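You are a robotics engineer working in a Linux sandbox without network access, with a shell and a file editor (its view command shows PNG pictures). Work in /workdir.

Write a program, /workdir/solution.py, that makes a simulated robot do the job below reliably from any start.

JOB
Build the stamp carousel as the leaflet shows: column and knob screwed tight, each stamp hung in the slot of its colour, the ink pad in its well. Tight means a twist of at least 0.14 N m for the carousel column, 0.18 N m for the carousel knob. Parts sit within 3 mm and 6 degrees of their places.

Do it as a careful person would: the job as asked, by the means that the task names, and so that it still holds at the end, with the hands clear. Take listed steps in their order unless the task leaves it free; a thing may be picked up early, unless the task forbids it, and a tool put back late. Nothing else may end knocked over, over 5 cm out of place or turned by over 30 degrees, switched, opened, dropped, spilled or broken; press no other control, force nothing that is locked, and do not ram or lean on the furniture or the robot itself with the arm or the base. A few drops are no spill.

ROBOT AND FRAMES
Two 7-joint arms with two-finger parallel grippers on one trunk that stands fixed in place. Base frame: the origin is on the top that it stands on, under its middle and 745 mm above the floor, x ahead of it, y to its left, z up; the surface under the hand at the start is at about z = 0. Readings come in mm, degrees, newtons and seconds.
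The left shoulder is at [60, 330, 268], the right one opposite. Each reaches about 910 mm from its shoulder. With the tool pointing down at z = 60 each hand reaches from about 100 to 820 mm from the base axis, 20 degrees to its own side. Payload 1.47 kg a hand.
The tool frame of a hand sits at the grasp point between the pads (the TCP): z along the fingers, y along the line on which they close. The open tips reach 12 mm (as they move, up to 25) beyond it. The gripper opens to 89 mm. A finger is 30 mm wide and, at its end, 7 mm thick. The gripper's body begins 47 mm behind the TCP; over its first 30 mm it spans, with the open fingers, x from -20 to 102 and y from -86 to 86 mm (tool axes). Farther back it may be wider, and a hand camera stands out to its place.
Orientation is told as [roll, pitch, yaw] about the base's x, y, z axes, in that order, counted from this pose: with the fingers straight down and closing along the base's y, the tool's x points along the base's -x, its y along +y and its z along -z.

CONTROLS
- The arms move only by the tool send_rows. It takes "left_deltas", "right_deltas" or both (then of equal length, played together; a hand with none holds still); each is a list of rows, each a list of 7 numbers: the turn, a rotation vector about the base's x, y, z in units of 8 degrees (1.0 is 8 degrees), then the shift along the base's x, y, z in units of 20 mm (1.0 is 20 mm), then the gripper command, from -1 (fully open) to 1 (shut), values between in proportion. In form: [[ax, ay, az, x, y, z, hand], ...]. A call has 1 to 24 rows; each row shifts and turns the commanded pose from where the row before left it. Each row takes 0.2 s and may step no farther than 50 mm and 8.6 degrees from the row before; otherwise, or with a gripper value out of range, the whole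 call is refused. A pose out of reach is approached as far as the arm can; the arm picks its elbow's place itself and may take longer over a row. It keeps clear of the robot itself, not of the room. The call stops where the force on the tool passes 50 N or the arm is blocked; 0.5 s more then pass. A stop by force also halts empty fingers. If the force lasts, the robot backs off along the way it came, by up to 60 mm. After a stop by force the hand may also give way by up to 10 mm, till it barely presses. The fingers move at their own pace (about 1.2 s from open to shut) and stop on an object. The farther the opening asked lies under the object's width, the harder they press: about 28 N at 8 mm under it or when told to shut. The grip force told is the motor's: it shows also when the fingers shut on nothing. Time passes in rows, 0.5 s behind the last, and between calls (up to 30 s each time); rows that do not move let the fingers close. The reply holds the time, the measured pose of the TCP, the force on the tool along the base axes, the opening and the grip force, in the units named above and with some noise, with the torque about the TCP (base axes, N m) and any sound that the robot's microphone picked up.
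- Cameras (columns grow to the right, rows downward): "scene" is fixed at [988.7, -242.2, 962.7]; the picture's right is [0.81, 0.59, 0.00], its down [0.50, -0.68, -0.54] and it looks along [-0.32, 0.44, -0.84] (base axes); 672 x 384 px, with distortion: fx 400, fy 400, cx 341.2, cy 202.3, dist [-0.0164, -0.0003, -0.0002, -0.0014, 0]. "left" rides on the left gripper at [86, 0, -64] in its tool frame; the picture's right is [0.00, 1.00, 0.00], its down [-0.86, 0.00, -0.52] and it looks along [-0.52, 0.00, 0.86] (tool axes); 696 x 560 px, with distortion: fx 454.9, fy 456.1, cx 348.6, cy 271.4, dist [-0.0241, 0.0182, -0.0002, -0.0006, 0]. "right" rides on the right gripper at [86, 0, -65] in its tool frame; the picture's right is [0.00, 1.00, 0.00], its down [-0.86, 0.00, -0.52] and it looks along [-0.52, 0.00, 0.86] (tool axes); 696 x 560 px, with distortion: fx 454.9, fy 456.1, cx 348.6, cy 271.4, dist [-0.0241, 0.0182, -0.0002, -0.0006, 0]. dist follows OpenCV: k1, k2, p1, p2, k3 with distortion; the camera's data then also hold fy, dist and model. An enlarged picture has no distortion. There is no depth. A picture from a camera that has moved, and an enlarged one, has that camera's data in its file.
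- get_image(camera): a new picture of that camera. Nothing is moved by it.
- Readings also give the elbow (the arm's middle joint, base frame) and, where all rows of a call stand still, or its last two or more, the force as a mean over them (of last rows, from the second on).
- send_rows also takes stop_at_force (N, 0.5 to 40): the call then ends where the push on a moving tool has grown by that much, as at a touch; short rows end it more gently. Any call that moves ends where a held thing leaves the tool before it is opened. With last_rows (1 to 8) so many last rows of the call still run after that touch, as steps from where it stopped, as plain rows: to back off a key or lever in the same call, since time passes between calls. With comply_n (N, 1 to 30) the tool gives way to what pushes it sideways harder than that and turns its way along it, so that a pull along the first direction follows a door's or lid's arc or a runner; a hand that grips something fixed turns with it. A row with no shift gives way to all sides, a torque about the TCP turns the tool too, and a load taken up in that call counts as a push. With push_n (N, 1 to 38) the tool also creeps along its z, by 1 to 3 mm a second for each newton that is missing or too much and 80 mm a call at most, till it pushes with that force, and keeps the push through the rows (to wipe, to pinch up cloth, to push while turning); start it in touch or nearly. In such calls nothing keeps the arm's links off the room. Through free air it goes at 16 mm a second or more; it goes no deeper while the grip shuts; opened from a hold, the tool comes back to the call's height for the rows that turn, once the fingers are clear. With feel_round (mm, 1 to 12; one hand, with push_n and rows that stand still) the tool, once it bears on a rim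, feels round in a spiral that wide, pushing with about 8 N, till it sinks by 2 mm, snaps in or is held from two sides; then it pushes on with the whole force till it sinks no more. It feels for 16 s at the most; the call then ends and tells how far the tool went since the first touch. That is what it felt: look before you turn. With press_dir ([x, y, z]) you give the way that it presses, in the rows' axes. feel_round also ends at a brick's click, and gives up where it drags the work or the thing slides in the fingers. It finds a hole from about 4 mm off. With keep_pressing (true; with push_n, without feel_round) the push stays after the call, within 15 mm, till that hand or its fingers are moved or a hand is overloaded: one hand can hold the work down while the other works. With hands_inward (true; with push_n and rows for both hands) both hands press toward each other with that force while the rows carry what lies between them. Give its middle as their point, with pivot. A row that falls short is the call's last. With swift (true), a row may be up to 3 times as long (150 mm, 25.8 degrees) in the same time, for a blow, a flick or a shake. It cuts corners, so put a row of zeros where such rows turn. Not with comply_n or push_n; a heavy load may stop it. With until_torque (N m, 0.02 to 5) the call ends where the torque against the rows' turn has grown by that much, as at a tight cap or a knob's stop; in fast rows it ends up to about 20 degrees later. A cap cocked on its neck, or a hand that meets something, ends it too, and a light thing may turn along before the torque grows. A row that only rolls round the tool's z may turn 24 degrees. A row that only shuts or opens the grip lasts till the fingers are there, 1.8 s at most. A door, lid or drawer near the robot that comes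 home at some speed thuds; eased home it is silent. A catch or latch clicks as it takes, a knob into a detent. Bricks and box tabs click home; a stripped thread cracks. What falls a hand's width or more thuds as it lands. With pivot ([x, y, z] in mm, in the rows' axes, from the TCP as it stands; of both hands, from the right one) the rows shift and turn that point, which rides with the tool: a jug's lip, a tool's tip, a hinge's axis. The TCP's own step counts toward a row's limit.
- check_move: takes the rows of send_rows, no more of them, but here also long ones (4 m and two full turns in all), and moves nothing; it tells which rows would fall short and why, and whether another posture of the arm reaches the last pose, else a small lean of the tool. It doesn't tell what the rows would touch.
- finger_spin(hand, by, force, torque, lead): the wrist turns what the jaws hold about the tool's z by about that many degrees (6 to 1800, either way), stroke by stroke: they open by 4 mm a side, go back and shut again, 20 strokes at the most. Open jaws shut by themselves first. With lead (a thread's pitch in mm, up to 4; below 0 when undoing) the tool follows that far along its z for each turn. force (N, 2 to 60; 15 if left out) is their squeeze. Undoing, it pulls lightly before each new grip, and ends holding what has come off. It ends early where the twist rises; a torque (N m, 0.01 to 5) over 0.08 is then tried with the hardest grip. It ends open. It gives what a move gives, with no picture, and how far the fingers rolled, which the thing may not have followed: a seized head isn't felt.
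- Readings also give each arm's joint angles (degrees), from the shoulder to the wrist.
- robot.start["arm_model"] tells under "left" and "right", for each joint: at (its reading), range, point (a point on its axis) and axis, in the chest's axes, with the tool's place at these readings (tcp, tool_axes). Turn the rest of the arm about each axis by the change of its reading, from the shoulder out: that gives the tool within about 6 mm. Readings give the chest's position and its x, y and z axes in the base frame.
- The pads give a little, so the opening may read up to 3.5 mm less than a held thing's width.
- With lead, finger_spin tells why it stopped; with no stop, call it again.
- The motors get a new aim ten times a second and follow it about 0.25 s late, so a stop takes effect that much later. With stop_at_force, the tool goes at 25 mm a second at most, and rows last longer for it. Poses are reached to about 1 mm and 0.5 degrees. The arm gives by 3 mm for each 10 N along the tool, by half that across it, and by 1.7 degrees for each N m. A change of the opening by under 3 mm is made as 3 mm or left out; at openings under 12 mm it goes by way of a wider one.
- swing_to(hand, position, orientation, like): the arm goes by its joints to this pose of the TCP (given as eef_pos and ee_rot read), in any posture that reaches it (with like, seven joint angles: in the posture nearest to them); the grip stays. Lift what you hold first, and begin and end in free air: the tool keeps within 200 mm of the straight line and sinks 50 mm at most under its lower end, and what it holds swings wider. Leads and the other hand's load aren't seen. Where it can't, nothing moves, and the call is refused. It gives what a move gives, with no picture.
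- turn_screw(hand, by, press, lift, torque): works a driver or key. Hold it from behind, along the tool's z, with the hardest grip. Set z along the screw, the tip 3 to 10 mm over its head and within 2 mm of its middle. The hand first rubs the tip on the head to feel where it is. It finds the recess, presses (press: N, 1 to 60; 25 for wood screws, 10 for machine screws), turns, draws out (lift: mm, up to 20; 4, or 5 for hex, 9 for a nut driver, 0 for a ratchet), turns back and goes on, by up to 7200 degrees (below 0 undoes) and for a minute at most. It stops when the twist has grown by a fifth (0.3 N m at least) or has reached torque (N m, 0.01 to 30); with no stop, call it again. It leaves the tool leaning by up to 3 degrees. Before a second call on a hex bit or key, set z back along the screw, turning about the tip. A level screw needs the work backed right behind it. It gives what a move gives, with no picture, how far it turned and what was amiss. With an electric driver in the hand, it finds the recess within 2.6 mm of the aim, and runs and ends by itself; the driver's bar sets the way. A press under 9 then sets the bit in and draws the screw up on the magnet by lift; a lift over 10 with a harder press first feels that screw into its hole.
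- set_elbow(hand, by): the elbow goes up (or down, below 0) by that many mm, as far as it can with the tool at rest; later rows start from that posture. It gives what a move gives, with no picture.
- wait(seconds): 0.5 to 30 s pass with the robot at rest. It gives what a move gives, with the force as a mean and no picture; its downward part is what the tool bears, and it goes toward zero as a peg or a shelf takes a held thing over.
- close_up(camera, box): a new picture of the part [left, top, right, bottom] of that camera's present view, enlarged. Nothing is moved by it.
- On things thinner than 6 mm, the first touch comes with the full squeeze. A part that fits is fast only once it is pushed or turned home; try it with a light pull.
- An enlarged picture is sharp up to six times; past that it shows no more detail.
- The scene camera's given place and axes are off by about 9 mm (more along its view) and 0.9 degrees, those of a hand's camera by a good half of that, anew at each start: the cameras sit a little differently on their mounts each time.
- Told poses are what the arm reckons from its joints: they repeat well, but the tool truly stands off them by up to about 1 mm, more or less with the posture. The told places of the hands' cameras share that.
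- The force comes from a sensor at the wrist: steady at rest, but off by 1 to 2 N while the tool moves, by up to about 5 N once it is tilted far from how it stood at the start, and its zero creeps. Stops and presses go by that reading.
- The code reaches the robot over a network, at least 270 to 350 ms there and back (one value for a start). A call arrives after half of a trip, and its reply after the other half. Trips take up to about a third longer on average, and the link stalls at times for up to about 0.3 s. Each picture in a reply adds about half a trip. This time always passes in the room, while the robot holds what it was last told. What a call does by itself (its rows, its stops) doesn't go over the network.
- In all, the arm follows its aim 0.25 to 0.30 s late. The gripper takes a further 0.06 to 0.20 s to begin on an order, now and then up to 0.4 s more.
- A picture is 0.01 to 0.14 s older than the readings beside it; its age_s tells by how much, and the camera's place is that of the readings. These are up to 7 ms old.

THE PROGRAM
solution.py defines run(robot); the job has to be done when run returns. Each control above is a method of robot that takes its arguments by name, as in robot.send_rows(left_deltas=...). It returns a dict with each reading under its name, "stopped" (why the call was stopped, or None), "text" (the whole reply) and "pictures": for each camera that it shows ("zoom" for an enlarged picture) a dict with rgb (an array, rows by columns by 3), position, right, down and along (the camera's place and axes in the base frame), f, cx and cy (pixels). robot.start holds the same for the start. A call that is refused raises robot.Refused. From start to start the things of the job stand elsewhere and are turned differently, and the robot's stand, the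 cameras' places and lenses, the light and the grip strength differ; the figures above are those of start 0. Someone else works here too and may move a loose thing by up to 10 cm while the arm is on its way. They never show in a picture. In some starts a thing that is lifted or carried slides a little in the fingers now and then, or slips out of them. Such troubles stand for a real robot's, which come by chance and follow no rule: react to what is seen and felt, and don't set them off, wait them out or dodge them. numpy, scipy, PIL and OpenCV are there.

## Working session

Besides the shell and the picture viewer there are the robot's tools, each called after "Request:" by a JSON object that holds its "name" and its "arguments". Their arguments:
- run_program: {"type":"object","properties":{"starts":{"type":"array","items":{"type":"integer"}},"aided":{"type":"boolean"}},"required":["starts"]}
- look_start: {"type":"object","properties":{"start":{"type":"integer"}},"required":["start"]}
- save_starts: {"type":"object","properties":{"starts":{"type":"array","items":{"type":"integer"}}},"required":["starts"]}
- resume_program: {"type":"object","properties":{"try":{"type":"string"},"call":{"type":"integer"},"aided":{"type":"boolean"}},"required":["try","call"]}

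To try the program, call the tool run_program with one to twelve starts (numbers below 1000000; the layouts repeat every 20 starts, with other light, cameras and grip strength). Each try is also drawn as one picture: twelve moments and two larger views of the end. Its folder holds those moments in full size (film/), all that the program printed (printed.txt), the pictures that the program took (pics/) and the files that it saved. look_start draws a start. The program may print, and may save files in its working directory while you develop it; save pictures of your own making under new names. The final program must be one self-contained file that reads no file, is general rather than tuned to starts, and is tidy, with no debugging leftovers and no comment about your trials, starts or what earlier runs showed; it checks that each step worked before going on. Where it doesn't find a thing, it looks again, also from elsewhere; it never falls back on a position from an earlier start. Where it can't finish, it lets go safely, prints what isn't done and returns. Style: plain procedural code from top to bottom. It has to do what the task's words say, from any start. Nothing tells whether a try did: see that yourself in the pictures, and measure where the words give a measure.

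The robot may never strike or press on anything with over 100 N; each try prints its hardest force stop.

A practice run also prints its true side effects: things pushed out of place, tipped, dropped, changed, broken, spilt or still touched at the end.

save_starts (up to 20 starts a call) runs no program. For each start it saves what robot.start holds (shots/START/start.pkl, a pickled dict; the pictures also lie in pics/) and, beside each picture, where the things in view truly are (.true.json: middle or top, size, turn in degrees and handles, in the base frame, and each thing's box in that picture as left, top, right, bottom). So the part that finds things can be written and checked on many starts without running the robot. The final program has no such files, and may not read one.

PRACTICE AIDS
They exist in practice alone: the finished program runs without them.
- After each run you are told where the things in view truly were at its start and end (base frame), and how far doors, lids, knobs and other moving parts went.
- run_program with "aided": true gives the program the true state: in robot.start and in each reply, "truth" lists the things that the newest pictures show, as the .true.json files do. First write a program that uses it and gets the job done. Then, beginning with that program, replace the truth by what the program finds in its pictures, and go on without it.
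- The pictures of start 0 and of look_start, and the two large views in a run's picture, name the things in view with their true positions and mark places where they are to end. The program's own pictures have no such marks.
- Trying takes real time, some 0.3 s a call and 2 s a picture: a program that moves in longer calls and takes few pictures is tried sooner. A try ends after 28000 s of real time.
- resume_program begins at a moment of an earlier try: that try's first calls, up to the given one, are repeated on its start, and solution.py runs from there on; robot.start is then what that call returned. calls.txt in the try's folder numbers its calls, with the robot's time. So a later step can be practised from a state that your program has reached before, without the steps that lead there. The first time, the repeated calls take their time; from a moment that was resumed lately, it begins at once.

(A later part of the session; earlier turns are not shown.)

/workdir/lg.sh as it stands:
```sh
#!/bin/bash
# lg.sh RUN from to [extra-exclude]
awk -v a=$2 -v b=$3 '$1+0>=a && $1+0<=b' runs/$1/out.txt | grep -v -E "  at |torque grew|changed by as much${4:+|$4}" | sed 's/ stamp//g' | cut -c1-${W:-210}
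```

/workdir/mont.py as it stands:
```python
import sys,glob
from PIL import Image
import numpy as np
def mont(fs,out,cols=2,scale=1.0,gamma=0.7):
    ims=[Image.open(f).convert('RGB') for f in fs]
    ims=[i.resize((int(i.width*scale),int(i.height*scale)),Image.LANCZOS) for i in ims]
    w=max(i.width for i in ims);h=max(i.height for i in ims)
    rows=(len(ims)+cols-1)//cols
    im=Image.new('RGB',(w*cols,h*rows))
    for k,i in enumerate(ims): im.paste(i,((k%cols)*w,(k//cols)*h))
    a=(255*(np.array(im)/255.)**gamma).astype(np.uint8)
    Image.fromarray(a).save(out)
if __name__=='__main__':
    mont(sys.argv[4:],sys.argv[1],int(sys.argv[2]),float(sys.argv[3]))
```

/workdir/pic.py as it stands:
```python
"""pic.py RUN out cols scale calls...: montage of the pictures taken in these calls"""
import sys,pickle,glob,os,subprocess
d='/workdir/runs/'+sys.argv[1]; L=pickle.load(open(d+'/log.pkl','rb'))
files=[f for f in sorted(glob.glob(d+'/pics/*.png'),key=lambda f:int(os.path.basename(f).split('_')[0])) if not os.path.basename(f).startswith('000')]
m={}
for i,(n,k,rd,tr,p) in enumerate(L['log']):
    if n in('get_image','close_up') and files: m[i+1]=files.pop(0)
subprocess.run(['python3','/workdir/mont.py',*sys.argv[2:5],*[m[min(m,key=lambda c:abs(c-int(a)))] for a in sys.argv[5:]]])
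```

Request:
{"name": "run_program", "arguments": {"starts": [902,903,905,906,908,909,911,912,918,919]}}

```text
start 902: the program ran to its end; ended at 1328 s after 581 calls; force stops 0; side effects: none; picture: runs/047_start902/film.png
truly, at the start (base frame, mm): stamp carousel base middle [553.0, 268.0, 16.0], turned 10.0 degrees; bearing ring middle [590.0, 20.0, 21.0], turned 0.0 degrees; red office stamp middle [577.0, 532.0, 38.0], turned -155.0 degrees; orange office stamp middle [705.0, 608.0, 30.0], turned 177.0 degrees; yellow office stamp middle [749.0, 525.0, 13.0], turned -89.0 degrees; green office stamp middle [437.0, 592.0, 38.0], turned -56.0 degrees; teal office stamp middle [451.0, 466.0, 38.0], turned 59.0 degrees; blue office stamp middle [584.0, 483.0, 38.0], turned -172.0 degrees; purple office stamp middle [603.0, 726.0, 13.0], turned -167.0 degrees; pink office stamp middle [711.0, 690.0, 30.0], turned -21.0 degrees; slotted wheel middle [472.0, -103.0, 22.0], turned 100.0 degrees; spacer sleeve middle [587.0, -223.0, 8.0], turned 64.0 degrees; clip dish middle [701.0, -114.0, 13.0], turned -167.0 degrees; blue ink pad tin middle [487.0, 672.0, 18.0], turned 110.0 degrees; carousel column middle [435.0, 20.0, 67.0], turned 0.0 degrees; carousel knob middle [603.0, -101.0, 24.0], turned -169.0 degrees
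truly, at the end (base frame, mm): stamp carousel base middle [553.0, 268.0, 16.0], turned 10.0 degrees; red office stamp middle [518.0, 203.0, 73.0], turned 111.0 degrees; orange office stamp middle [556.0, 226.0, 73.0], turned -99.0 degrees; yellow office stamp middle [567.0, 271.0, 73.0], turned -1.0 degrees; green office stamp middle [543.0, 308.0, 73.0], turned -68.0 degrees; teal office stamp middle [499.0, 317.0, 73.0], turned -37.0 degrees; blue office stamp middle [461.0, 294.0, 73.0], turned 76.0 degrees; purple office stamp middle [452.0, 251.0, 73.0], turned 120.0 degrees; pink office stamp middle [475.0, 213.0, 73.0], turned 20.0 degrees; slotted wheel middle [509.0, 261.0, 90.0], turned 9.0 degrees; clip dish middle [509.0, 261.0, 128.0], turned 86.0 degrees; blue ink pad tin middle [640.0, 264.0, 22.0], turned 10.0 degrees; carousel column middle [509.0, 261.0, 78.0], turned 34.0 degrees; carousel knob middle [509.0, 261.0, 141.0], turned -149.0 degrees; stamp board middle [540.0, 555.0, 4.0], turned 90.0 degrees; stamp carousel leaflet middle [259.0, 251.0, 133.0], turned 86.0 degrees
sleeve: the sleeve slipped out of the fingers
The carousel is built.

start 903: the program ran to its end; ended at 1252 s after 575 calls; force stops 0; side effects: none; picture: runs/047_start903/film.png
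truly, at the start (base frame, mm): stamp carousel base middle [599.0, 270.0, 16.0], turned -81.0 degrees; bearing ring middle [574.0, 25.0, 21.0], turned 6.0 degrees; red office stamp middle [564.0, 706.0, 30.0], turned -142.0 degrees; orange office stamp middle [629.0, 722.0, 13.0], turned 1.0 degrees; yellow office stamp middle [631.0, 627.0, 38.0], turned -118.0 degrees; green office stamp middle [710.0, 658.0, 30.0], turned -120.0 degrees; teal office stamp middle [474.0, 731.0, 13.0], turned -173.0 degrees; blue office stamp middle [521.0, 493.0, 38.0], turned -139.0 degrees; purple office stamp middle [487.0, 595.0, 38.0], turned 119.0 degrees; pink office stamp middle [628.0, 513.0, 38.0], turned -140.0 degrees; slotted wheel middle [482.0, -195.0, 22.0], turned -149.0 degrees; spacer sleeve middle [495.0, 17.0, 16.0], turned 6.0 degrees; clip dish middle [671.0, -143.0, 15.0], turned 101.0 degrees; blue ink pad tin middle [413.0, 587.0, 18.0], turned 173.0 degrees; carousel column middle [420.0, 9.0, 67.0], turned 6.0 degrees; carousel knob middle [678.0, -63.0, 24.0], turned 22.0 degrees
truly, at the end (base frame, mm): stamp carousel base middle [598.0, 270.0, 16.0], turned -81.0 degrees; red office stamp middle [534.0, 305.0, 73.0], turned -134.0 degrees; orange office stamp middle [558.0, 268.0, 73.0], turned -1.0 degrees; yellow office stamp middle [600.0, 258.0, 73.0], turned 115.0 degrees; green office stamp middle [638.0, 282.0, 73.0], turned 175.0 degrees; teal office stamp middle [649.0, 325.0, 73.0], turned -17.0 degrees; blue office stamp middle [625.0, 363.0, 73.0], turned -98.0 degrees; purple office stamp middle [581.0, 373.0, 73.0], turned 8.0 degrees; pink office stamp middle [544.0, 348.0, 73.0], turned 168.0 degrees; slotted wheel middle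 [591.0, 315.0, 90.0], turned -81.0 degrees; clip dish middle [591.0, 314.0, 128.0], turned 29.0 degrees; blue ink pad tin middle [593.0, 183.0, 22.0], turned 99.0 degrees; carousel knob middle [591.0, 315.0, 141.0], turned -21.0 degrees; stamp board middle [540.0, 555.0, 4.0], turned 90.0 degrees; stamp carousel leaflet middle [255.0, 254.0, 133.0], turned 90.0 degrees; yellow t-shirt middle [229.0, 674.0, 30.0], its own corners (two of the hem, then the upper outer ends) [[247.0, 771.0, 6.0], [305.0, 621.0, 7.0], [265.0, 631.0, 6.0], [185.0, 754.0, 9.0]], the middle of its top edge [222.0, 646.0, 8.0], 22% lying open
dish: the fingers did not get hold of the dish
The carousel is built.

start 905: the program ran to its end; ended at 1252 s after 581 calls; force stops 0; side effects: none; picture: runs/047_start905/film.png
truly, at the start (base frame, mm): stamp carousel base middle [512.0, 271.0, 16.0], turned -105.0 degrees; bearing ring middle [590.0, 20.0, 21.0], turned 0.0 degrees; red office stamp middle [712.0, 626.0, 30.0], turned -52.0 degrees; orange office stamp middle [539.0, 735.0, 13.0], turned 6.0 degrees; yellow office stamp middle [744.0, 570.0, 13.0], turned -105.0 degrees; green office stamp middle [483.0, 647.0, 38.0], turned -99.0 degrees; teal office stamp middle [598.0, 712.0, 30.0], turned 10.0 degrees; blue office stamp middle [470.0, 475.0, 38.0], turned -64.0 degrees; purple office stamp middle [416.0, 658.0, 38.0], turned 138.0 degrees; pink office stamp middle [598.0, 503.0, 38.0], turned 128.0 degrees; slotted wheel middle [492.0, -186.0, 22.0], turned 84.0 degrees; spacer sleeve middle [631.0, -43.0, 16.0], turned 42.0 degrees; clip dish middle [709.0, -149.0, 12.0], turned 29.0 degrees; blue ink pad tin middle [480.0, 555.0, 18.0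], turned -164.0 degrees; carousel column middle [435.0, 20.0, 67.0], turned 0.0 degrees; carousel knob middle [718.0, -59.0, 16.0], turned 40.0 degrees
truly, at the end (base frame, mm): stamp carousel base middle [512.0, 271.0, 16.0], turned -105.0 degrees; red office stamp middle [468.0, 329.0, 73.0], turned -93.0 degrees; orange office stamp middle [475.0, 287.0, 73.0], turned -154.0 degrees; yellow office stamp middle [510.0, 260.0, 73.0], turned 18.0 degrees; green office stamp middle [554.0, 265.0, 73.0], turned 112.0 degrees; teal office stamp middle [580.0, 300.0, 73.0], turned -33.0 degrees; blue office stamp middle [573.0, 345.0, 73.0], turned -47.0 degrees; purple office stamp middle [539.0, 371.0, 73.0], turned -161.0 degrees; pink office stamp middle [494.0, 366.0, 73.0], turned 52.0 degrees; slotted wheel middle [524.0, 315.0, 90.0], turned -105.0 degrees; clip dish middle [524.0, 315.0, 128.0], turned 66.0 degrees; blue ink pad tin middle [472.0, 195.0, 22.0], turned 76.0 degrees; carousel knob middle [524.0, 315.0, 141.0], turned 148.0 degrees; stamp board middle [540.0, 555.0, 4.0], turned 90.0 degrees; stamp carousel leaflet middle [259.0, 255.0, 133.0], turned 86.0 degrees; yellow t-shirt middle [229.0, 674.0, 30.0], its own corners (two of the hem, then the upper outer ends) [[247.0, 771.0, 6.0], [305.0, 621.0, 7.0], [265.0, 631.0, 6.0], [185.0, 754.0, 9.0]], the middle of its top edge [222.0, 646.0, 8.0], 22% lying open
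The carousel is built.

start 906: the program ran to its end; ended at 1706 s after 251 calls; force stops 0; side effects: none; picture: runs/047_start906/film.png
truly, at the start (base frame, mm): stamp carousel base middle [555.0, 242.0, 16.0], turned -87.0 degrees; bearing ring middle [590.0, 20.0, 21.0], turned 0.0 degrees; red office stamp middle [750.0, 477.0, 13.0], turned 71.0 degrees; orange office stamp middle [696.0, 712.0, 30.0], turned -167.0 degrees; yellow office stamp middle [530.0, 712.0, 30.0], turned 25.0 degrees; green office stamp middle [711.0, 660.0, 30.0], turned -67.0 degrees; teal office stamp middle [505.0, 608.0, 38.0], turned 48.0 degrees; blue office stamp middle [439.0, 532.0, 38.0], turned -62.0 degrees; purple office stamp middle [681.0, 554.0, 38.0], turned -140.0 degrees; pink office stamp middle [556.0, 644.0, 38.0], turned 104.0 degrees; slotted wheel middle [472.0, -103.0, 22.0], turned 100.0 degrees; spacer sleeve middle [634.0, 9.0, 16.0], turned -34.0 degrees; clip dish middle [660.0, -129.0, 15.0], turned 173.0 degrees; blue ink pad tin middle [581.0, 466.0, 18.0], turned -171.0 degrees; carousel column middle [435.0, 20.0, 67.0], turned 0.0 degrees; carousel knob middle [592.0, -59.0, 24.0], turned -94.0 degrees
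truly, at the end (base frame, mm): stamp carousel base middle [555.0, 242.0, 16.0], turned -87.0 degrees; bearing ring middle [590.0, 20.0, 21.0], turned 0.0 degrees; red office stamp middle [750.0, 477.0, 13.0], turned 71.0 degrees; orange office stamp middle [696.0, 712.0, 30.0], turned -167.0 degrees; yellow office stamp middle [530.0, 712.0, 30.0], turned 25.0 degrees; green office stamp middle [711.0, 660.0, 30.0], turned -67.0 degrees; teal office stamp middle [505.0, 608.0, 38.0], turned 48.0 degrees; blue office stamp middle [439.0, 532.0, 38.0], turned -62.0 degrees; purple office stamp middle [681.0, 554.0, 38.0], turned -140.0 degrees; pink office stamp middle [556.0, 644.0, 38.0], turned 104.0 degrees; slotted wheel middle [472.0, -103.0, 22.0], turned 100.0 degrees; spacer sleeve middle [634.0, 9.0, 16.0], turned -34.0 degrees; clip dish middle [660.0, -129.0, 15.0], turned 173.0 degrees; blue ink pad tin middle [581.0, 466.0, 18.0], turned -171.0 degrees; carousel column middle [422.0, 42.0, 71.0], turned -1.0 degrees; carousel knob middle [592.0, -59.0, 24.0], turned -94.0 degrees
column: the column slipped out of the fingers
column: the hands cannot get at the column
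column: the fingers did not get hold of the column
column: the fingers did not get hold of the column
column: the hands cannot get at the column
column: the fingers did not get hold of the column
column: the hands cannot get at the column
column: the hands cannot get at the column
Not done: column, ring, wheel, sleeve, dish, knob, yellow stamp, green stamp, teal stamp, blue stamp, purple stamp, pink stamp, red stamp, orange stamp, pad.

start 908: the program ran to its end; ended at 1266 s after 572 calls; force stops 0; side effects: none; picture: runs/047_start908/film.png
truly, at the start (base frame, mm): stamp carousel base middle [615.0, 214.0, 16.0], turned -15.0 degrees; bearing ring middle [590.0, 20.0, 21.0], turned 0.0 degrees; red office stamp middle [512.0, 626.0, 38.0], turned -95.0 degrees; orange office stamp middle [626.0, 599.0, 38.0], turned -144.0 degrees; yellow office stamp middle [427.0, 490.0, 38.0], turned 14.0 degrees; green office stamp middle [636.0, 536.0, 38.0], turned -115.0 degrees; teal office stamp middle [412.0, 543.0, 38.0], turned 1.0 degrees; blue office stamp middle [520.0, 544.0, 38.0], turned -133.0 degrees; purple office stamp middle [733.0, 504.0, 13.0], turned 102.0 degrees; pink office stamp middle [528.0, 746.0, 13.0], turned -10.0 degrees; slotted wheel middle [475.0, -176.0, 22.0], turned -97.0 degrees; spacer sleeve middle [638.0, -29.0, 16.0], turned 72.0 degrees; clip dish middle [629.0, -86.0, 15.0], turned 91.0 degrees; blue ink pad tin middle [718.0, 633.0, 14.0], turned -164.0 degrees; carousel column middle [435.0, 20.0, 67.0], turned 0.0 degrees; carousel knob middle [686.0, -69.0, 24.0], turned 5.0 degrees
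truly, at the end (base frame, mm): stamp carousel base middle [615.0, 214.0, 16.0], turned -15.0 degrees; red office stamp middle [559.0, 170.0, 73.0], turned 131.0 degrees; orange office stamp middle [602.0, 177.0, 73.0], turned 128.0 degrees; yellow office stamp middle [628.0, 214.0, 73.0], turned -71.0 degrees; green office stamp middle [620.0, 256.0, 73.0], turned -174.0 degrees; teal office stamp middle [584.0, 281.0, 73.0], turned 79.0 degrees; blue office stamp middle [541.0, 275.0, 73.0], turned 109.0 degrees; purple office stamp middle [515.0, 239.0, 73.0], turned -146.0 degrees; pink office stamp middle [524.0, 195.0, 73.0], turned 51.0 degrees; slotted wheel middle [572.0, 226.0, 90.0], turned -13.0 degrees; clip dish middle [572.0, 225.0, 128.0], turned 86.0 degrees; blue ink pad tin middle [691.0, 172.0, 22.0], turned 165.0 degrees; carousel knob middle [571.0, 225.0, 141.0], turned -53.0 degrees; stamp board middle [531.0, 565.0, 4.0], turned 86.0 degrees; stamp carousel leaflet middle [260.0, 245.0, 133.0], turned 90.0 degrees; yellow t-shirt middle [229.0, 674.0, 30.0], its own corners (two of the hem, then the upper outer ends) [[247.0, 771.0, 6.0], [305.0, 621.0, 7.0], [265.0, 631.0, 6.0], [185.0, 754.0, 9.0]], the middle of its top edge [222.0, 646.0, 8.0], 22% lying open
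ring: the ring slipped out of the fingers
The carousel is built.

start 909: the program ran to its end; ended at 1173 s after 542 calls; force stops 0; side effects: none; picture: runs/047_start909/film.png
truly, at the start (base frame, mm): stamp carousel base middle [563.0, 257.0, 16.0], turned 77.0 degrees; bearing ring middle [590.0, 20.0, 21.0], turned 0.0 degrees; red office stamp middle [531.0, 561.0, 38.0], turned 55.0 degrees; orange office stamp middle [492.0, 617.0, 38.0], turned 97.0 degrees; yellow office stamp middle [405.0, 645.0, 38.0], turned 166.0 degrees; green office stamp middle [639.0, 528.0, 38.0], turned 36.0 degrees; teal office stamp middle [694.0, 715.0, 30.0], turned -137.0 degrees; blue office stamp middle [713.0, 605.0, 30.0], turned 144.0 degrees; purple office stamp middle [456.0, 510.0, 38.0], turned 147.0 degrees; pink office stamp middle [393.0, 487.0, 38.0], turned 67.0 degrees; slotted wheel middle [475.0, -174.0, 22.0], turned -156.0 degrees; spacer sleeve middle [557.0, -27.0, 16.0], turned -164.0 degrees; clip dish middle [713.0, -196.0, 11.0], turned 176.0 degrees; blue ink pad tin middle [506.0, 698.0, 15.0], turned 22.0 degrees; carousel column middle [435.0, 20.0, 67.0], turned 0.0 degrees; carousel knob middle [619.0, -91.0, 24.0], turned 21.0 degrees
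truly, at the end (base frame, mm): stamp carousel base middle [564.0, 257.0, 16.0], turned 77.0 degrees; red office stamp middle [611.0, 201.0, 73.0], turned 13.0 degrees; orange office stamp middle [602.0, 246.0, 73.0], turned 115.0 degrees; yellow office stamp middle [565.0, 269.0, 73.0], turned -115.0 degrees; green office stamp middle [522.0, 261.0, 73.0], turned -36.0 degrees; teal office stamp middle [497.0, 225.0, 73.0], turned -180.0 degrees; blue office stamp middle [505.0, 182.0, 73.0], turned -117.0 degrees; purple office stamp middle [542.0, 157.0, 73.0], turned 15.0 degrees; pink office stamp middle [585.0, 165.0, 73.0], turned -50.0 degrees; slotted wheel middle [553.0, 213.0, 90.0], turned 78.0 degrees; clip dish middle [553.0, 214.0, 128.0], turned 52.0 degrees; blue ink pad tin middle [602.0, 335.0, 22.0], turned 77.0 degrees; carousel knob middle [553.0, 213.0, 141.0], turned 36.0 degrees; stamp board middle [540.0, 555.0, 4.0], turned 90.0 degrees; stamp carousel leaflet middle [261.0, 235.0, 133.0], turned 92.0 degrees; yellow t-shirt middle [229.0, 674.0, 30.0], its own corners (two of the hem, then the upper outer ends) [[247.0, 771.0, 6.0], [305.0, 621.0, 7.0], [265.0, 631.0, 6.0], [185.0, 754.0, 9.0]], the middle of its top edge [222.0, 646.0, 8.0], 22% lying open
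blue stamp: stopped in row 10 (left hand): the held thing left the tool; the commanded pose is now the measured one
The carousel is built.

start 911: the program ran to its end; ended at 1407 s after 461 calls; force stops 0; side effects: none; picture: runs/047_start911/film.png
truly, at the start (base frame, mm): stamp carousel base middle [596.0, 206.0, 16.0], turned -166.0 degrees; bearing ring middle [590.0, 20.0, 21.0], turned 0.0 degrees; red office stamp middle [576.0, 503.0, 38.0], turned 27.0 degrees; orange office stamp middle [749.0, 573.0, 13.0], turned 106.0 degrees; yellow office stamp middle [547.0, 713.0, 30.0], turned -31.0 degrees; green office stamp middle [513.0, 573.0, 38.0], turned -26.0 degrees; teal office stamp middle [401.0, 473.0, 38.0], turned 9.0 degrees; blue office stamp middle [452.0, 528.0, 38.0], turned -124.0 degrees; purple office stamp middle [587.0, 599.0, 38.0], turned -50.0 degrees; pink office stamp middle [523.0, 644.0, 38.0], turned -78.0 degrees; slotted wheel middle [477.0, -181.0, 22.0], turned -62.0 degrees; spacer sleeve middle [510.0, 20.0, 16.0], turned 0.0 degrees; clip dish middle [638.0, -130.0, 15.0], turned 166.0 degrees; blue ink pad tin middle [669.0, 705.0, 14.0], turned -81.0 degrees; carousel column middle [435.0, 20.0, 67.0], turned 0.0 degrees; carousel knob middle [676.0, -64.0, 24.0], turned -27.0 degrees
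truly, at the end (base frame, mm): stamp carousel base middle [596.0, 206.0, 16.0], turned -166.0 degrees; red office stamp middle [576.0, 503.0, 38.0], turned 27.0 degrees; orange office stamp middle [749.0, 573.0, 13.0], turned 106.0 degrees; yellow office stamp middle [547.0, 713.0, 30.0], turned -31.0 degrees; green office stamp middle [513.0, 573.0, 38.0], turned -26.0 degrees; teal office stamp middle [401.0, 473.0, 38.0], turned 9.0 degrees; blue office stamp middle [452.0, 528.0, 38.0], turned -124.0 degrees; purple office stamp middle [587.0, 599.0, 38.0], turned -50.0 degrees; pink office stamp middle [523.0, 644.0, 38.0], turned -78.0 degrees; slotted wheel middle [640.0, 217.0, 90.0], turned -165.0 degrees; clip dish middle [641.0, 218.0, 129.0], turned 154.0 degrees; blue ink pad tin middle [669.0, 705.0, 14.0], turned -81.0 degrees; carousel column middle [640.0, 217.0, 78.0], turned -16.0 degrees; carousel knob middle [653.0, 220.0, 135.0], turned -5.0 degrees; stamp board middle [540.0, 555.0, 4.0], turned 90.0 degrees; stamp carousel leaflet middle [261.0, 257.0, 133.0], turned 88.0 degrees
column: the column slipped out of the fingers
knob: the knob is not seen in its place
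knob: the knob is nowhere to be seen
knob: the hands cannot get at the knob
knob: the hands cannot get at the knob
knob: the knob is nowhere to be seen
knob: the knob is nowhere to be seen
knob: the knob is nowhere to be seen
knob: the knob is nowhere to be seen
Not done: knob, yellow stamp, green stamp, teal stamp, blue stamp, purple stamp, pink stamp, red stamp, orange stamp, pad.

start 912: the program ran to its end; ended at 1113 s after 509 calls; force stops 0; side effects: none; picture: runs/047_start912/film.png
truly, at the start (base frame, mm): stamp carousel base middle [551.0, 267.0, 16.0], turned -27.0 degrees; bearing ring middle [590.0, 20.0, 21.0], turned 0.0 degrees; red office stamp middle [568.0, 667.0, 38.0], turned 7.0 degrees; orange office stamp middle [440.0, 576.0, 38.0], turned 40.0 degrees; yellow office stamp middle [458.0, 728.0, 13.0], turned -5.0 degrees; green office stamp middle [516.0, 648.0, 38.0], turned 111.0 degrees; teal office stamp middle [494.0, 552.0, 38.0], turned -137.0 degrees; blue office stamp middle [664.0, 658.0, 38.0], turned 106.0 degrees; purple office stamp middle [636.0, 574.0, 38.0], turned 123.0 degrees; pink office stamp middle [708.0, 519.0, 30.0], turned 12.0 degrees; slotted wheel middle [556.0, -195.0, 21.0], turned 7.0 degrees; spacer sleeve middle [533.0, -16.0, 16.0], turned 85.0 degrees; clip dish middle [622.0, -53.0, 15.0], turned 105.0 degrees; blue ink pad tin middle [415.0, 496.0, 18.0], turned 118.0 degrees; carousel column middle [435.0, 20.0, 67.0], turned 0.0 degrees; carousel knob middle [698.0, -146.0, 16.0], turned -159.0 degrees
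truly, at the end (base frame, mm): stamp carousel base middle [551.0, 267.0, 16.0], turned -27.0 degrees; red office stamp middle [485.0, 236.0, 73.0], turned 42.0 degrees; orange office stamp middle [529.0, 233.0, 73.0], turned -45.0 degrees; yellow office stamp middle [561.0, 261.0, 73.0], turned 174.0 degrees; green office stamp middle [566.0, 307.0, 73.0], turned 101.0 degrees; teal office stamp middle [536.0, 340.0, 73.0], turned -104.0 degrees; blue office stamp middle [492.0, 343.0, 73.0], turned 5.0 degrees; purple office stamp middle [459.0, 313.0, 73.0], turned 8.0 degrees; pink office stamp middle [456.0, 268.0, 73.0], turned 15.0 degrees; slotted wheel middle [510.0, 287.0, 90.0], turned -26.0 degrees; clip dish middle [511.0, 287.0, 128.0], turned -166.0 degrees; blue ink pad tin middle [617.0, 211.0, 22.0], turned 154.0 degrees; carousel knob middle [511.0, 287.0, 141.0], turned -137.0 degrees; stamp board middle [540.0, 555.0, 4.0], turned 90.0 degrees; stamp carousel leaflet middle [256.0, 269.0, 133.0], turned 89.0 degrees; yellow t-shirt middle [229.0, 674.0, 30.0], its own corners (two of the hem, then the upper outer ends) [[247.0, 771.0, 6.0], [305.0, 621.0, 7.0], [265.0, 631.0, 6.0], [185.0, 754.0, 9.0]], the middle of its top edge [222.0, 646.0, 8.0], 22% lying open
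The carousel is built.

start 918: the program ran to its end; ended at 1370 s after 615 calls; force stops 0; side effects: none; picture: runs/047_start918/film.png
truly, at the start (base frame, mm): stamp carousel base middle [558.0, 241.0, 16.0], turned 158.0 degrees; bearing ring middle [590.0, 20.0, 21.0], turned 0.0 degrees; red office stamp middle [549.0, 619.0, 38.0], turned 54.0 degrees; orange office stamp middle [474.0, 671.0, 38.0], turned 124.0 degrees; yellow office stamp middle [748.0, 467.0, 13.0], turned -89.0 degrees; green office stamp middle [559.0, 492.0, 38.0], turned 152.0 degrees; teal office stamp middle [643.0, 544.0, 38.0], turned -122.0 degrees; blue office stamp middle [451.0, 490.0, 38.0], turned -87.0 degrees; purple office stamp middle [711.0, 613.0, 30.0], turned 180.0 degrees; pink office stamp middle [563.0, 692.0, 30.0], turned 5.0 degrees; slotted wheel middle [480.0, -170.0, 22.0], turned 92.0 degrees; spacer sleeve middle [548.0, 17.0, 16.0], turned -3.0 degrees; clip dish middle [615.0, -113.0, 15.0], turned -80.0 degrees; blue ink pad tin middle [402.0, 612.0, 18.0], turned -8.0 degrees; carousel column middle [435.0, 20.0, 67.0], turned 0.0 degrees; carousel knob middle [678.0, -46.0, 24.0], turned -114.0 degrees
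truly, at the end (base frame, mm): stamp carousel base middle [558.0, 241.0, 16.0], turned 158.0 degrees; red office stamp middle [623.0, 277.0, 73.0], turned 76.0 degrees; orange office stamp middle [579.0, 278.0, 73.0], turned 41.0 degrees; yellow office stamp middle [546.0, 246.0, 73.0], turned -85.0 degrees; green office stamp middle [547.0, 202.0, 73.0], turned 159.0 degrees; teal office stamp middle [578.0, 170.0, 73.0], turned -69.0 degrees; blue office stamp middle [623.0, 171.0, 73.0], turned -168.0 degrees; purple office stamp middle [654.0, 202.0, 73.0], turned 129.0 degrees; pink office stamp middle [654.0, 246.0, 73.0], turned -2.0 degrees; slotted wheel middle [600.0, 224.0, 90.0], turned 158.0 degrees; clip dish middle [601.0, 224.0, 128.0], turned -57.0 degrees; blue ink pad tin middle [488.0, 291.0, 22.0], turned 159.0 degrees; carousel knob middle [600.0, 225.0, 141.0], turned -101.0 degrees; stamp board middle [540.0, 555.0, 4.0], turned 90.0 degrees; stamp carousel leaflet middle [260.0, 245.0, 133.0], turned 90.0 degrees; yellow t-shirt middle [229.0, 674.0, 30.0], its own corners (two of the hem, then the upper outer ends) [[247.0, 771.0, 6.0], [305.0, 621.0, 7.0], [265.0, 631.0, 6.0], [185.0, 754.0, 9.0]], the middle of its top edge [222.0, 646.0, 8.0], 22% lying open
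column: the column does not come to bear on its seat
column: the column does not come to bear on its seat
column: the column does not come to bear on its seat
column: the column does not come to bear on its seat
column: the column does not come to bear on its seat
The carousel is built.

start 919: the program ran to its end; ended at 1074 s after 508 calls; force stops 0; side effects: none; picture: runs/047_start919/film.png
truly, at the start (base frame, mm): stamp carousel base middle [559.0, 245.0, 16.0], turned -142.0 degrees; bearing ring middle [590.0, 20.0, 21.0], turned 0.0 degrees; red office stamp middle [709.0, 620.0, 30.0], turned 74.0 degrees; orange office stamp middle [715.0, 674.0, 30.0], turned -2.0 degrees; yellow office stamp middle [426.0, 562.0, 38.0], turned 68.0 degrees; green office stamp middle [456.0, 652.0, 38.0], turned 167.0 degrees; teal office stamp middle [556.0, 708.0, 30.0], turned -138.0 degrees; blue office stamp middle [575.0, 576.0, 38.0], turned 133.0 degrees; purple office stamp middle [662.0, 528.0, 38.0], turned 142.0 degrees; pink office stamp middle [714.0, 470.0, 30.0], turned 48.0 degrees; slotted wheel middle [481.0, -174.0, 22.0], turned 80.0 degrees; spacer sleeve middle [510.0, 20.0, 16.0], turned 0.0 degrees; clip dish middle [657.0, -111.0, 15.0], turned -5.0 degrees; blue ink pad tin middle [433.0, 474.0, 18.0], turned -149.0 degrees; carousel column middle [435.0, 20.0, 67.0], turned 0.0 degrees; carousel knob middle [688.0, -47.0, 24.0], turned -178.0 degrees
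truly, at the end (base frame, mm): stamp carousel base middle [559.0, 245.0, 16.0], turned -142.0 degrees; red office stamp middle [558.0, 317.0, 73.0], turned -37.0 degrees; orange office stamp middle [539.0, 278.0, 73.0], turned -39.0 degrees; yellow office stamp middle [552.0, 235.0, 73.0], turned 79.0 degrees; green office stamp middle [591.0, 215.0, 73.0], turned 26.0 degrees; teal office stamp middle [633.0, 229.0, 73.0], turned 142.0 degrees; blue office stamp middle [653.0, 267.0, 73.0], turned 99.0 degrees; purple office stamp middle [640.0, 310.0, 73.0], turned -163.0 degrees; pink office stamp middle [601.0, 330.0, 73.0], turned 119.0 degrees; slotted wheel middle [595.0, 272.0, 90.0], turned -140.0 degrees; clip dish middle [595.0, 272.0, 128.0], turned 68.0 degrees; blue ink pad tin middle [480.0, 208.0, 22.0], turned 38.0 degrees; carousel knob middle [595.0, 272.0, 141.0], turned -168.0 degrees; stamp board middle [533.0, 546.0, 4.0], turned 92.0 degrees; stamp carousel leaflet middle [262.0, 241.0, 133.0], turned 90.0 degrees; yellow t-shirt middle [229.0, 674.0, 30.0], its own corners (two of the hem, then the upper outer ends) [[247.0, 771.0, 6.0], [305.0, 621.0, 7.0], [265.0, 631.0, 6.0], [185.0, 754.0, 9.0]], the middle of its top edge [222.0, 646.0, 8.0], 22% lying open
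The carousel is built.
```

```bash
cd /workdir; W=180 ./lg.sh 047_start906 33 80 'not found|score|set_elbow' | head -32; echo; n=$(grep 'knob is not seen in its place' runs/047_start911/out.txt | head -1 | cut -d' ' -f1); W=200 ./lg.sh 047_start911 $((n-32)) $((n)) 'found|set_elbow|score'
```

```text
34 79s found <pad [581.5 466.8 8.0] t0.0>158 y-171.2> 
34 79s found <yellow [530.8 713.8 -0.0] t0.0>99 y-1.1> 
34 79s found <green [711.6 661.0 0.0] t0.0>-26 y-3.5> 
34 79s found <teal [505.5 608.8 8.0] t0.0>93 y7.8> 
34 79s found <blue [439.6 533.3 8.0] t0.0>-144 y18.1> 
34 79s found <purple [681.7 554.7 8.0] t0.0>-51 y-4.6> 
34 79s found <pink [556.5 645.0 8.0] t0.0>98 y0.3> 
34 79s found <orange [696.9 713.0 0.0] t0.0>-9 y0.2> 
34 79s found <column [311.9 765.9 -0.0] t0.0>-149 y-0.0> 
34 79s found <ring [591.7 18.8 17.3] t0.0>-1 y0.6> 
34 79s found <sleeve [636.0 7.2 8.0] t0.0>-4 y-0.0> 
34 79s found <knob [592.8 -60.4 8.0] t0.0>39 y0.3> 
34 79s found <red [720.5 478.0 15.0] t94.0>-1 y-143.2> 
34 79s found <dish [660.0 -131.8 8.0] t0.0>-161 y0.2> 
34 79s plan column direct left [55 95 11.60 13] 0 0.00 [311.9 765.9 87.0] [-120.00 [0.0 -0.0 0.0]]
37 116s doubt <column [311.9 765.9 -0.0] t0.0>-149 y-0.0> [<column [309.0 762.8 8.0] t0.0>-75 y0.0> 0.12] 
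38 116s seen <column [312.6 765.7 0.0] t0.0>26 y-0.0> 0.03 was <column [311.9 765.9 -0.0] t0.0>-149 y-0.0> 
40 121s doubt <column [311.9 765.9 -0.0] t0.0>-149 y-0.0> [<column [313.4 763.6 -0.0] t0.0>133 y0.0> 0.07] 
42 132s doubt <column [311.9 765.9 -0.0] t0.0>-149 y-0.0> [<column [311.6 764.7 -0.0] t0.0>-106 y-0.1> 0.24] 
46 151s found <column [680.9 555.1 8.0] t0.0>-62 y0.3> 
46 151s plan column direct left [55 95 11.60 13] 0 5.30 [680.9 555.1 95.0] [-165.00 [0.0 0.0 -0.0]]
49 158s seen <column [681.8 554.6 17.3] t0.0>-0 y-0.6> 0.41 was <column [680.9 555.1 8.0] t0.0>-62 y0.3> 
51 166s found <column [434.6 19.2 8.0] t0.0>17 y-0.0> 
51 166s plan column direct left [55 95 11.60 13] 0 0.00 [434.6 19.2 95.0] [135.00 [-0.0 0.0 0.0]]
54 181s seen <column [435.3 19.7 8.0] t0.0>-26 y2.1> 0.86 was <column [434.6 19.2 8.0] t0.0>17 y-0.0> 
54 181s found <column [435.3 19.7 8.0] t0.0>-26 y2.1> 
57 193s gripped column 0.00 11.60 27.80
60 197s    >> send_rows stopped in row 3 (left hand): the held thing left the tool; the commanded pose is now the measured one
60 197s TROUBLE the column slipped out of the fingers
64 204s doubt <column [435.0 19.7 0.0] t0.1>-135 y2.1> [<column [434.1 20.5 -0.0] t0.0>32 y2.3> 0.24] 
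66 228s doubt <pad [581.5 466.8 8.0] t0.0>158 y-171.2> [<pad [583.4 468.6 8.0] t0.0>-71 y-171.1> 0.24] 
66 228s doubt <column [435.0 19.7 0.0] t0.1>-135 y2.1> [<column [435.0 19.6 0.0] t0.0>162 y2.0> 0.26] 

210 513s in place? <dish [640.3 216.6 122.5] t0.2>-133 y-166.0> 0.99 0.90 1.76 [0.7 -0.5 1.5] 
210 513s plan knob direct left [20 31 27.40 8.50] 12 2.43 [672.2 -59.8 49.5] [150.00 [-6.0 -10.4 0.0]]
213 518s seen <knob [674.4 -62.8 -0.0] t0.0>-137 y-0.0> 1.04 was <knob [675.1 -61.5 8.0] t0.0>-31 y-0.3> 
216 526s gripped knob 0.00 27.60 27.60
221 535s held <knob [-8.9 0.4 37.1] t155.9>1 y-32.0> 0.45 was <knob [-5.0 0.4 40.9] t168.0>1 y-30.6> 
221 535s column <column [639.8 216.0 18.0] t0.0>-73 y-166.3> 0.86 [0.3 -1.1 -0.0]
223 540s held <knob [-12.0 0.3 28.0] t140.8>2 y-35.2> 0.79 was <knob [-8.9 0.4 37.1] t155.9>1 y-32.0> 
223 540s column <column [640.6 216.4 18.0] t0.0>26 y-166.3> 0.25 [0.8 0.3 -0.0]
224 540s base <base [596.2 205.3 -0.0] t0.0>-103 y-166.2> 0.88 [0.0 -0.0 -0.0]
226 548s held <knob [-11.8 0.0 27.6] t141.3>3 y-33.7> 0.86 was <knob [-12.0 0.3 28.0] t140.8>2 y-35.2> 
226 548s column <column [639.9 216.0 18.0] t0.0>-103 y-166.2> 0.00 [0.0 0.0 0.0]
227 548s base <base [595.9 207.5 -0.0] t0.0>-105 y-166.2> 0.95 [-0.3 2.2 -0.0]
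229 554s lowered 6.38 0.38 [-1.4 -2.4 0.4] 
233 558s in place? <knob [638.6 215.6 131.8] t0.5>-166 y-166.0> 0.56 0.13 2.92 [-0.9 -2.6 6.8] 
235 562s in place? <knob [638.6 218.9 129.6] t1.0>-163 y-166.1> 0.48 0.04 1.09 [-0.9 0.6 4.6] 
237 567s in place? <knob [640.3 219.0 132.4] t1.7>180 y-166.2> 0.50 0.16 1.72 [0.8 0.7 7.4] 
240 575s in place? <knob [639.2 219.1 126.2] t0.2>36 y-166.2> 0.36 0.23 0.91 [-0.4 0.8 1.2] 
240 575s TROUBLE the knob is not seen in its place
```

```bash
cd /workdir && W=200 ./lg.sh 047_start918 10 125 'found|set_elbow|score|leaflet' | head -60
```

```text
16 36s calibrated left <base [558.0 240.9 -0.0] t0.0>-32 y158.5> 0.99 [-2.1 1.6 -10.7 0.2 -0.3 0.0] 
29 70s calibrated right <wheel [480.0 -170.5 8.0] t0.0>77 y91.9> 0.88 [0.6 2.9 9.3 -0.3 0.1 -0.2] 
32 78s plan column direct left [55 95 11.60 13] 0 0.00 [436.2 20.1 95.0] [135.00 [0.0 0.0 -0.0]]
36 115s seen <column [434.6 19.9 8.0] t0.0>-5 y3.7> 0.74 was <column [436.2 20.1 8.0] t0.0>-85 y3.4> 
39 128s gripped column 0.00 11.60 27.80
44 136s held <column [-1.2 0.0 87.4] t179.9>2 y-48.9> 0.87 was <column [-0.6 0.1 88.1] t179.9>90 y-48.9> 
45 136s base <base [554.9 242.9 0.0] t0.0>-25 y158.4> 0.94 [-3.0 1.9 0.0]
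47 139s held <column [-1.0 0.2 87.6] t179.9>-27 y-48.9> 0.87 was <column [-1.2 0.0 87.4] t179.9>2 y-48.9> 
48 139s base <base [552.1 243.8 0.0] t0.0>-7 y158.4> 0.91 [-2.8 0.9 0.0]
50 141s held <column [-0.4 -0.2 87.3] t179.9>-159 y-48.9> 0.81 was <column [-1.0 0.2 87.6] t179.9>-27 y-48.9> 
51 141s base <base [551.1 244.4 0.0] t0.0>7 y158.4> 0.94 [-1.0 0.6 0.0]
54 149s lowered 15.69 9.70 [0.0 -0.4 -2.0] 
55 166s    >> send_rows the left tool went since the first touch: [0.4, 3.1, -1.5]
57 169s lowered 14.30 8.29 [0.3 -0.5 -1.4] 
57 169s TROUBLE the column does not come to bear on its seat
61 175s held <column [-2.8 -0.1 85.8] t178.0>-10 y-49.0> 0.79 was <column [-0.4 -0.2 87.3] t179.9>-159 y-48.9> 
62 175s base <base [550.8 244.3 0.0] t0.0>50 y158.4> 0.89 [-0.2 -0.0 0.0]
65 183s lowered 15.64 9.64 [0.1 -0.6 -1.6] 
66 201s    >> send_rows the left tool went since the first touch: [3.0, 0.5, -1.4]
68 204s lowered 14.24 8.24 [0.0 -0.3 -1.2] 
68 204s TROUBLE the column does not come to bear on its seat
70 208s rest <column [630.0 462.0 0.0] t0.0>30 y69.0> 3.66 [-160.00 [1.0 -1.7 0.0]]
72 211s held <column [-7.0 0.3 87.2] t175.6>-0 y-48.9> 0.77 was <column [-2.8 -0.1 85.8] t178.0>-10 y-49.0> 
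74 217s touch 34.00 <column [630.2 460.8 8.0] t0.5>59 y69.0> [-0.2 -0.3 -1.6]
77 222s plan column direct left [55 95 11.60 13] 0 0.01 [630.6 461.5 95.0] [-135.00 [-0.4 0.3 0.0]]
80 226s seen <column [631.5 461.3 8.0] t0.0>42 y0.1> 0.72 was <column [630.2 460.8 8.0] t0.5>59 y69.0> 
83 236s gripped column 0.00 11.60 27.70
88 244s held <column [-1.1 -0.3 87.8] t179.5>31 y45.2> 0.86 was <column [-0.5 -0.1 87.8] t179.9>90 y45.1> 
89 244s base <base [549.3 244.6 0.0] t0.0>71 y158.4> 0.96 [-1.6 0.3 0.0]
92 252s lowered 15.13 9.13 [0.0 -0.2 -1.6] 
93 269s    >> send_rows the left tool went since the first touch: [2.4, 0.6, -1.3]
95 272s lowered 14.13 8.13 [-0.2 -0.2 -1.8] 
95 272s TROUBLE the column does not come to bear on its seat
99 278s held <column [-3.7 0.3 85.3] t176.9>-5 y44.9> 0.80 was <column [-1.1 -0.3 87.8] t179.5>31 y45.2> 
100 278s base <base [547.7 245.4 0.0] t0.0>102 y158.4> 0.94 [-1.6 0.8 0.0]
103 286s lowered 15.90 9.90 [-0.7 -0.1 0.2] 
104 303s    >> send_rows the left tool went since the first touch: [-2.1, -0.6, -1.7]
106 306s lowered 14.32 8.30 [-0.3 -0.4 -1.5] 
106 306s TROUBLE the column does not come to bear on its seat
108 310s rest <column [482.0 -26.0 0.0] t0.0>-35 y-84.9> 4.02 [140.00 [-1.7 -2.5 0.0]]
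110 314s held <column [-2.5 -0.4 85.4] t177.8>-1 y45.0> 0.67 was <column [-3.7 0.3 85.3] t176.9>-5 y44.9> 
112 320s touch 32.90 <column [482.2 -25.1 7.3] t0.5>-88 y-85.1> [-0.1 -0.4 -1.4]
115 325s plan column direct left [55 95 11.60 13] 0 0.01 [482.2 -25.8 94.3] [105.00 [0.5 0.0 -0.0]]
118 329s seen <column [482.4 -25.5 8.0] t0.0>-21 y-84.3> 0.83 was <column [482.2 -25.1 7.3] t0.5>-88 y-85.1> 
121 338s gripped column 0.00 11.60 27.30
```

```bash
cd /workdir && W=170 ./lg.sh 047_start906 66 260 'not found|score|set_elbow|doubt' | head -40; python3 pic.py 047_start906 v/a.png 3 0.8 64 66 68 ; python3 pic.py 047_start911 v/b.png 4 0.6 213 221 223 233; python3 pic.py 047_start918 v/c.png 3 0.8 44 45 89; python3 -c "
from PIL import Image
ims=[Image.open('v/%s.png'%n) for n in 'abc']; W=max(i.width for i in ims); S=Image.new('RGB',(W,sum(i.height for i in ims))); y=0
for i in ims: S.paste(i,(0,y)); y+=i.height
S.save('v/d.png')"
```

```text
71 300s found <pad [584.3 474.7 2.1] t2.7>-129 y-171.1> 
85 474s found <pad [581.2 466.7 8.0] t0.0>-136 y-171.1> 
87 486s found <column [317.3 66.8 10.8] t90.0>-122 y148.1> 
87 486s TROUBLE the hands cannot get at the column
106 721s found <column [432.0 541.0 8.0] t0.0>122 y0.1> 
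106 721s plan column direct left [55 95 11.60 13] 0 5.30 [432.0 541.0 95.0] [-150.00 [-0.0 -0.0 0.0]]
109 727s seen <column [439.6 532.8 17.3] t0.0>24 y0.3> 0.44 was <column [432.0 541.0 8.0] t0.0>122 y0.1> 
109 727s found <column [439.6 532.8 17.3] t0.0>24 y0.3> 
112 736s missed 0.00 0.00
114 740s TROUBLE the fingers did not get hold of the column
116 742s plan column direct left [55 95 11.60 13] 0 0.81 [446.4 531.0 104.3] [165.00 [-0.0 0.0 0.0]]
119 746s seen <column [439.6 532.6 17.3] t0.0>-126 y0.4> 0.43 was <column [439.6 532.8 17.3] t0.0>24 y0.3> 
119 746s found <column [439.6 532.6 17.3] t0.0>-126 y0.4> 
122 755s missed 0.00 0.00
124 758s TROUBLE the fingers did not get hold of the column
126 762s plan column direct left [55 95 11.60 13] 0 0.81 [441.4 539.3 104.3] [-105.00 [0.0 -0.0 0.0]]
129 766s seen <column [439.4 533.0 17.3] t0.0>44 y3.3> 0.38 was <column [439.6 532.6 17.3] t0.0>-126 y0.4> 
144 863s found <column [424.0 549.3 -0.0] t0.0>-28 y0.2> 
144 863s plan column direct left [55 95 11.60 13] 0 2.59 [419.0 554.2 87.0] [-45.00 [0.0 0.0 -0.0]]
147 871s seen <column [421.4 551.6 8.0] t0.0>-52 y0.7> 0.25 was <column [424.0 549.3 -0.0] t0.0>-28 y0.2> 
172 1046s found <column [333.4 68.9 36.5] t106.6>-125 y49.2> 
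172 1046s TROUBLE the hands cannot get at the column
201 1366s found <column [712.0 661.4 8.0] t0.0>-3 y-0.1> 
201 1366s plan column direct left [55 95 11.60 13] 20 3.19 [706.4 651.7 94.3] [-120.00 [17.3 -10.0 0.0]]
205 1400s seen <column [711.8 661.1 8.0] t0.0>179 y1.3> 0.59 was <column [712.0 661.4 8.0] t0.0>-3 y-0.1> 
205 1400s found <column [711.8 661.1 8.0] t0.0>179 y1.3> 
208 1410s missed 0.00 0.00
210 1413s TROUBLE the fingers did not get hold of the column
212 1416s plan column direct left [55 95 11.60 13] -20 3.98 [706.2 651.4 94.3] [60.00 [17.3 -10.0 0.0]]
215 1423s seen <column [629.6 846.3 28.0] t90.0>-0 y89.6> 0.66 was <column [711.8 661.1 8.0] t0.0>179 y1.3> 
215 1423s found <column [629.6 846.3 28.0] t90.0>-0 y89.6> 
215 1423s TROUBLE the hands cannot get at the column
224 1458s found <pad [581.0 466.0 8.0] t0.0>23 y-171.1> 
232 1511s found <column [372.0 -39.3 0.0] t0.0>168 y-0.0> 
232 1511s plan column direct left [55 95 11.60 13] 0 0.00 [375.5 -45.3 87.0] [120.00 [0.0 -0.0 0.0]]
235 1516s seen <column [371.7 -39.1 -0.0] t0.0>-23 y-0.0> 0.11 was <column [372.0 -39.3 0.0] t0.0>168 y-0.0> 
248 1675s found <column [321.1 61.5 18.8] t90.0>-120 y149.8> 
248 1675s TROUBLE the hands cannot get at the column
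251 1706s real 3133.73 cpu 1496.42
```

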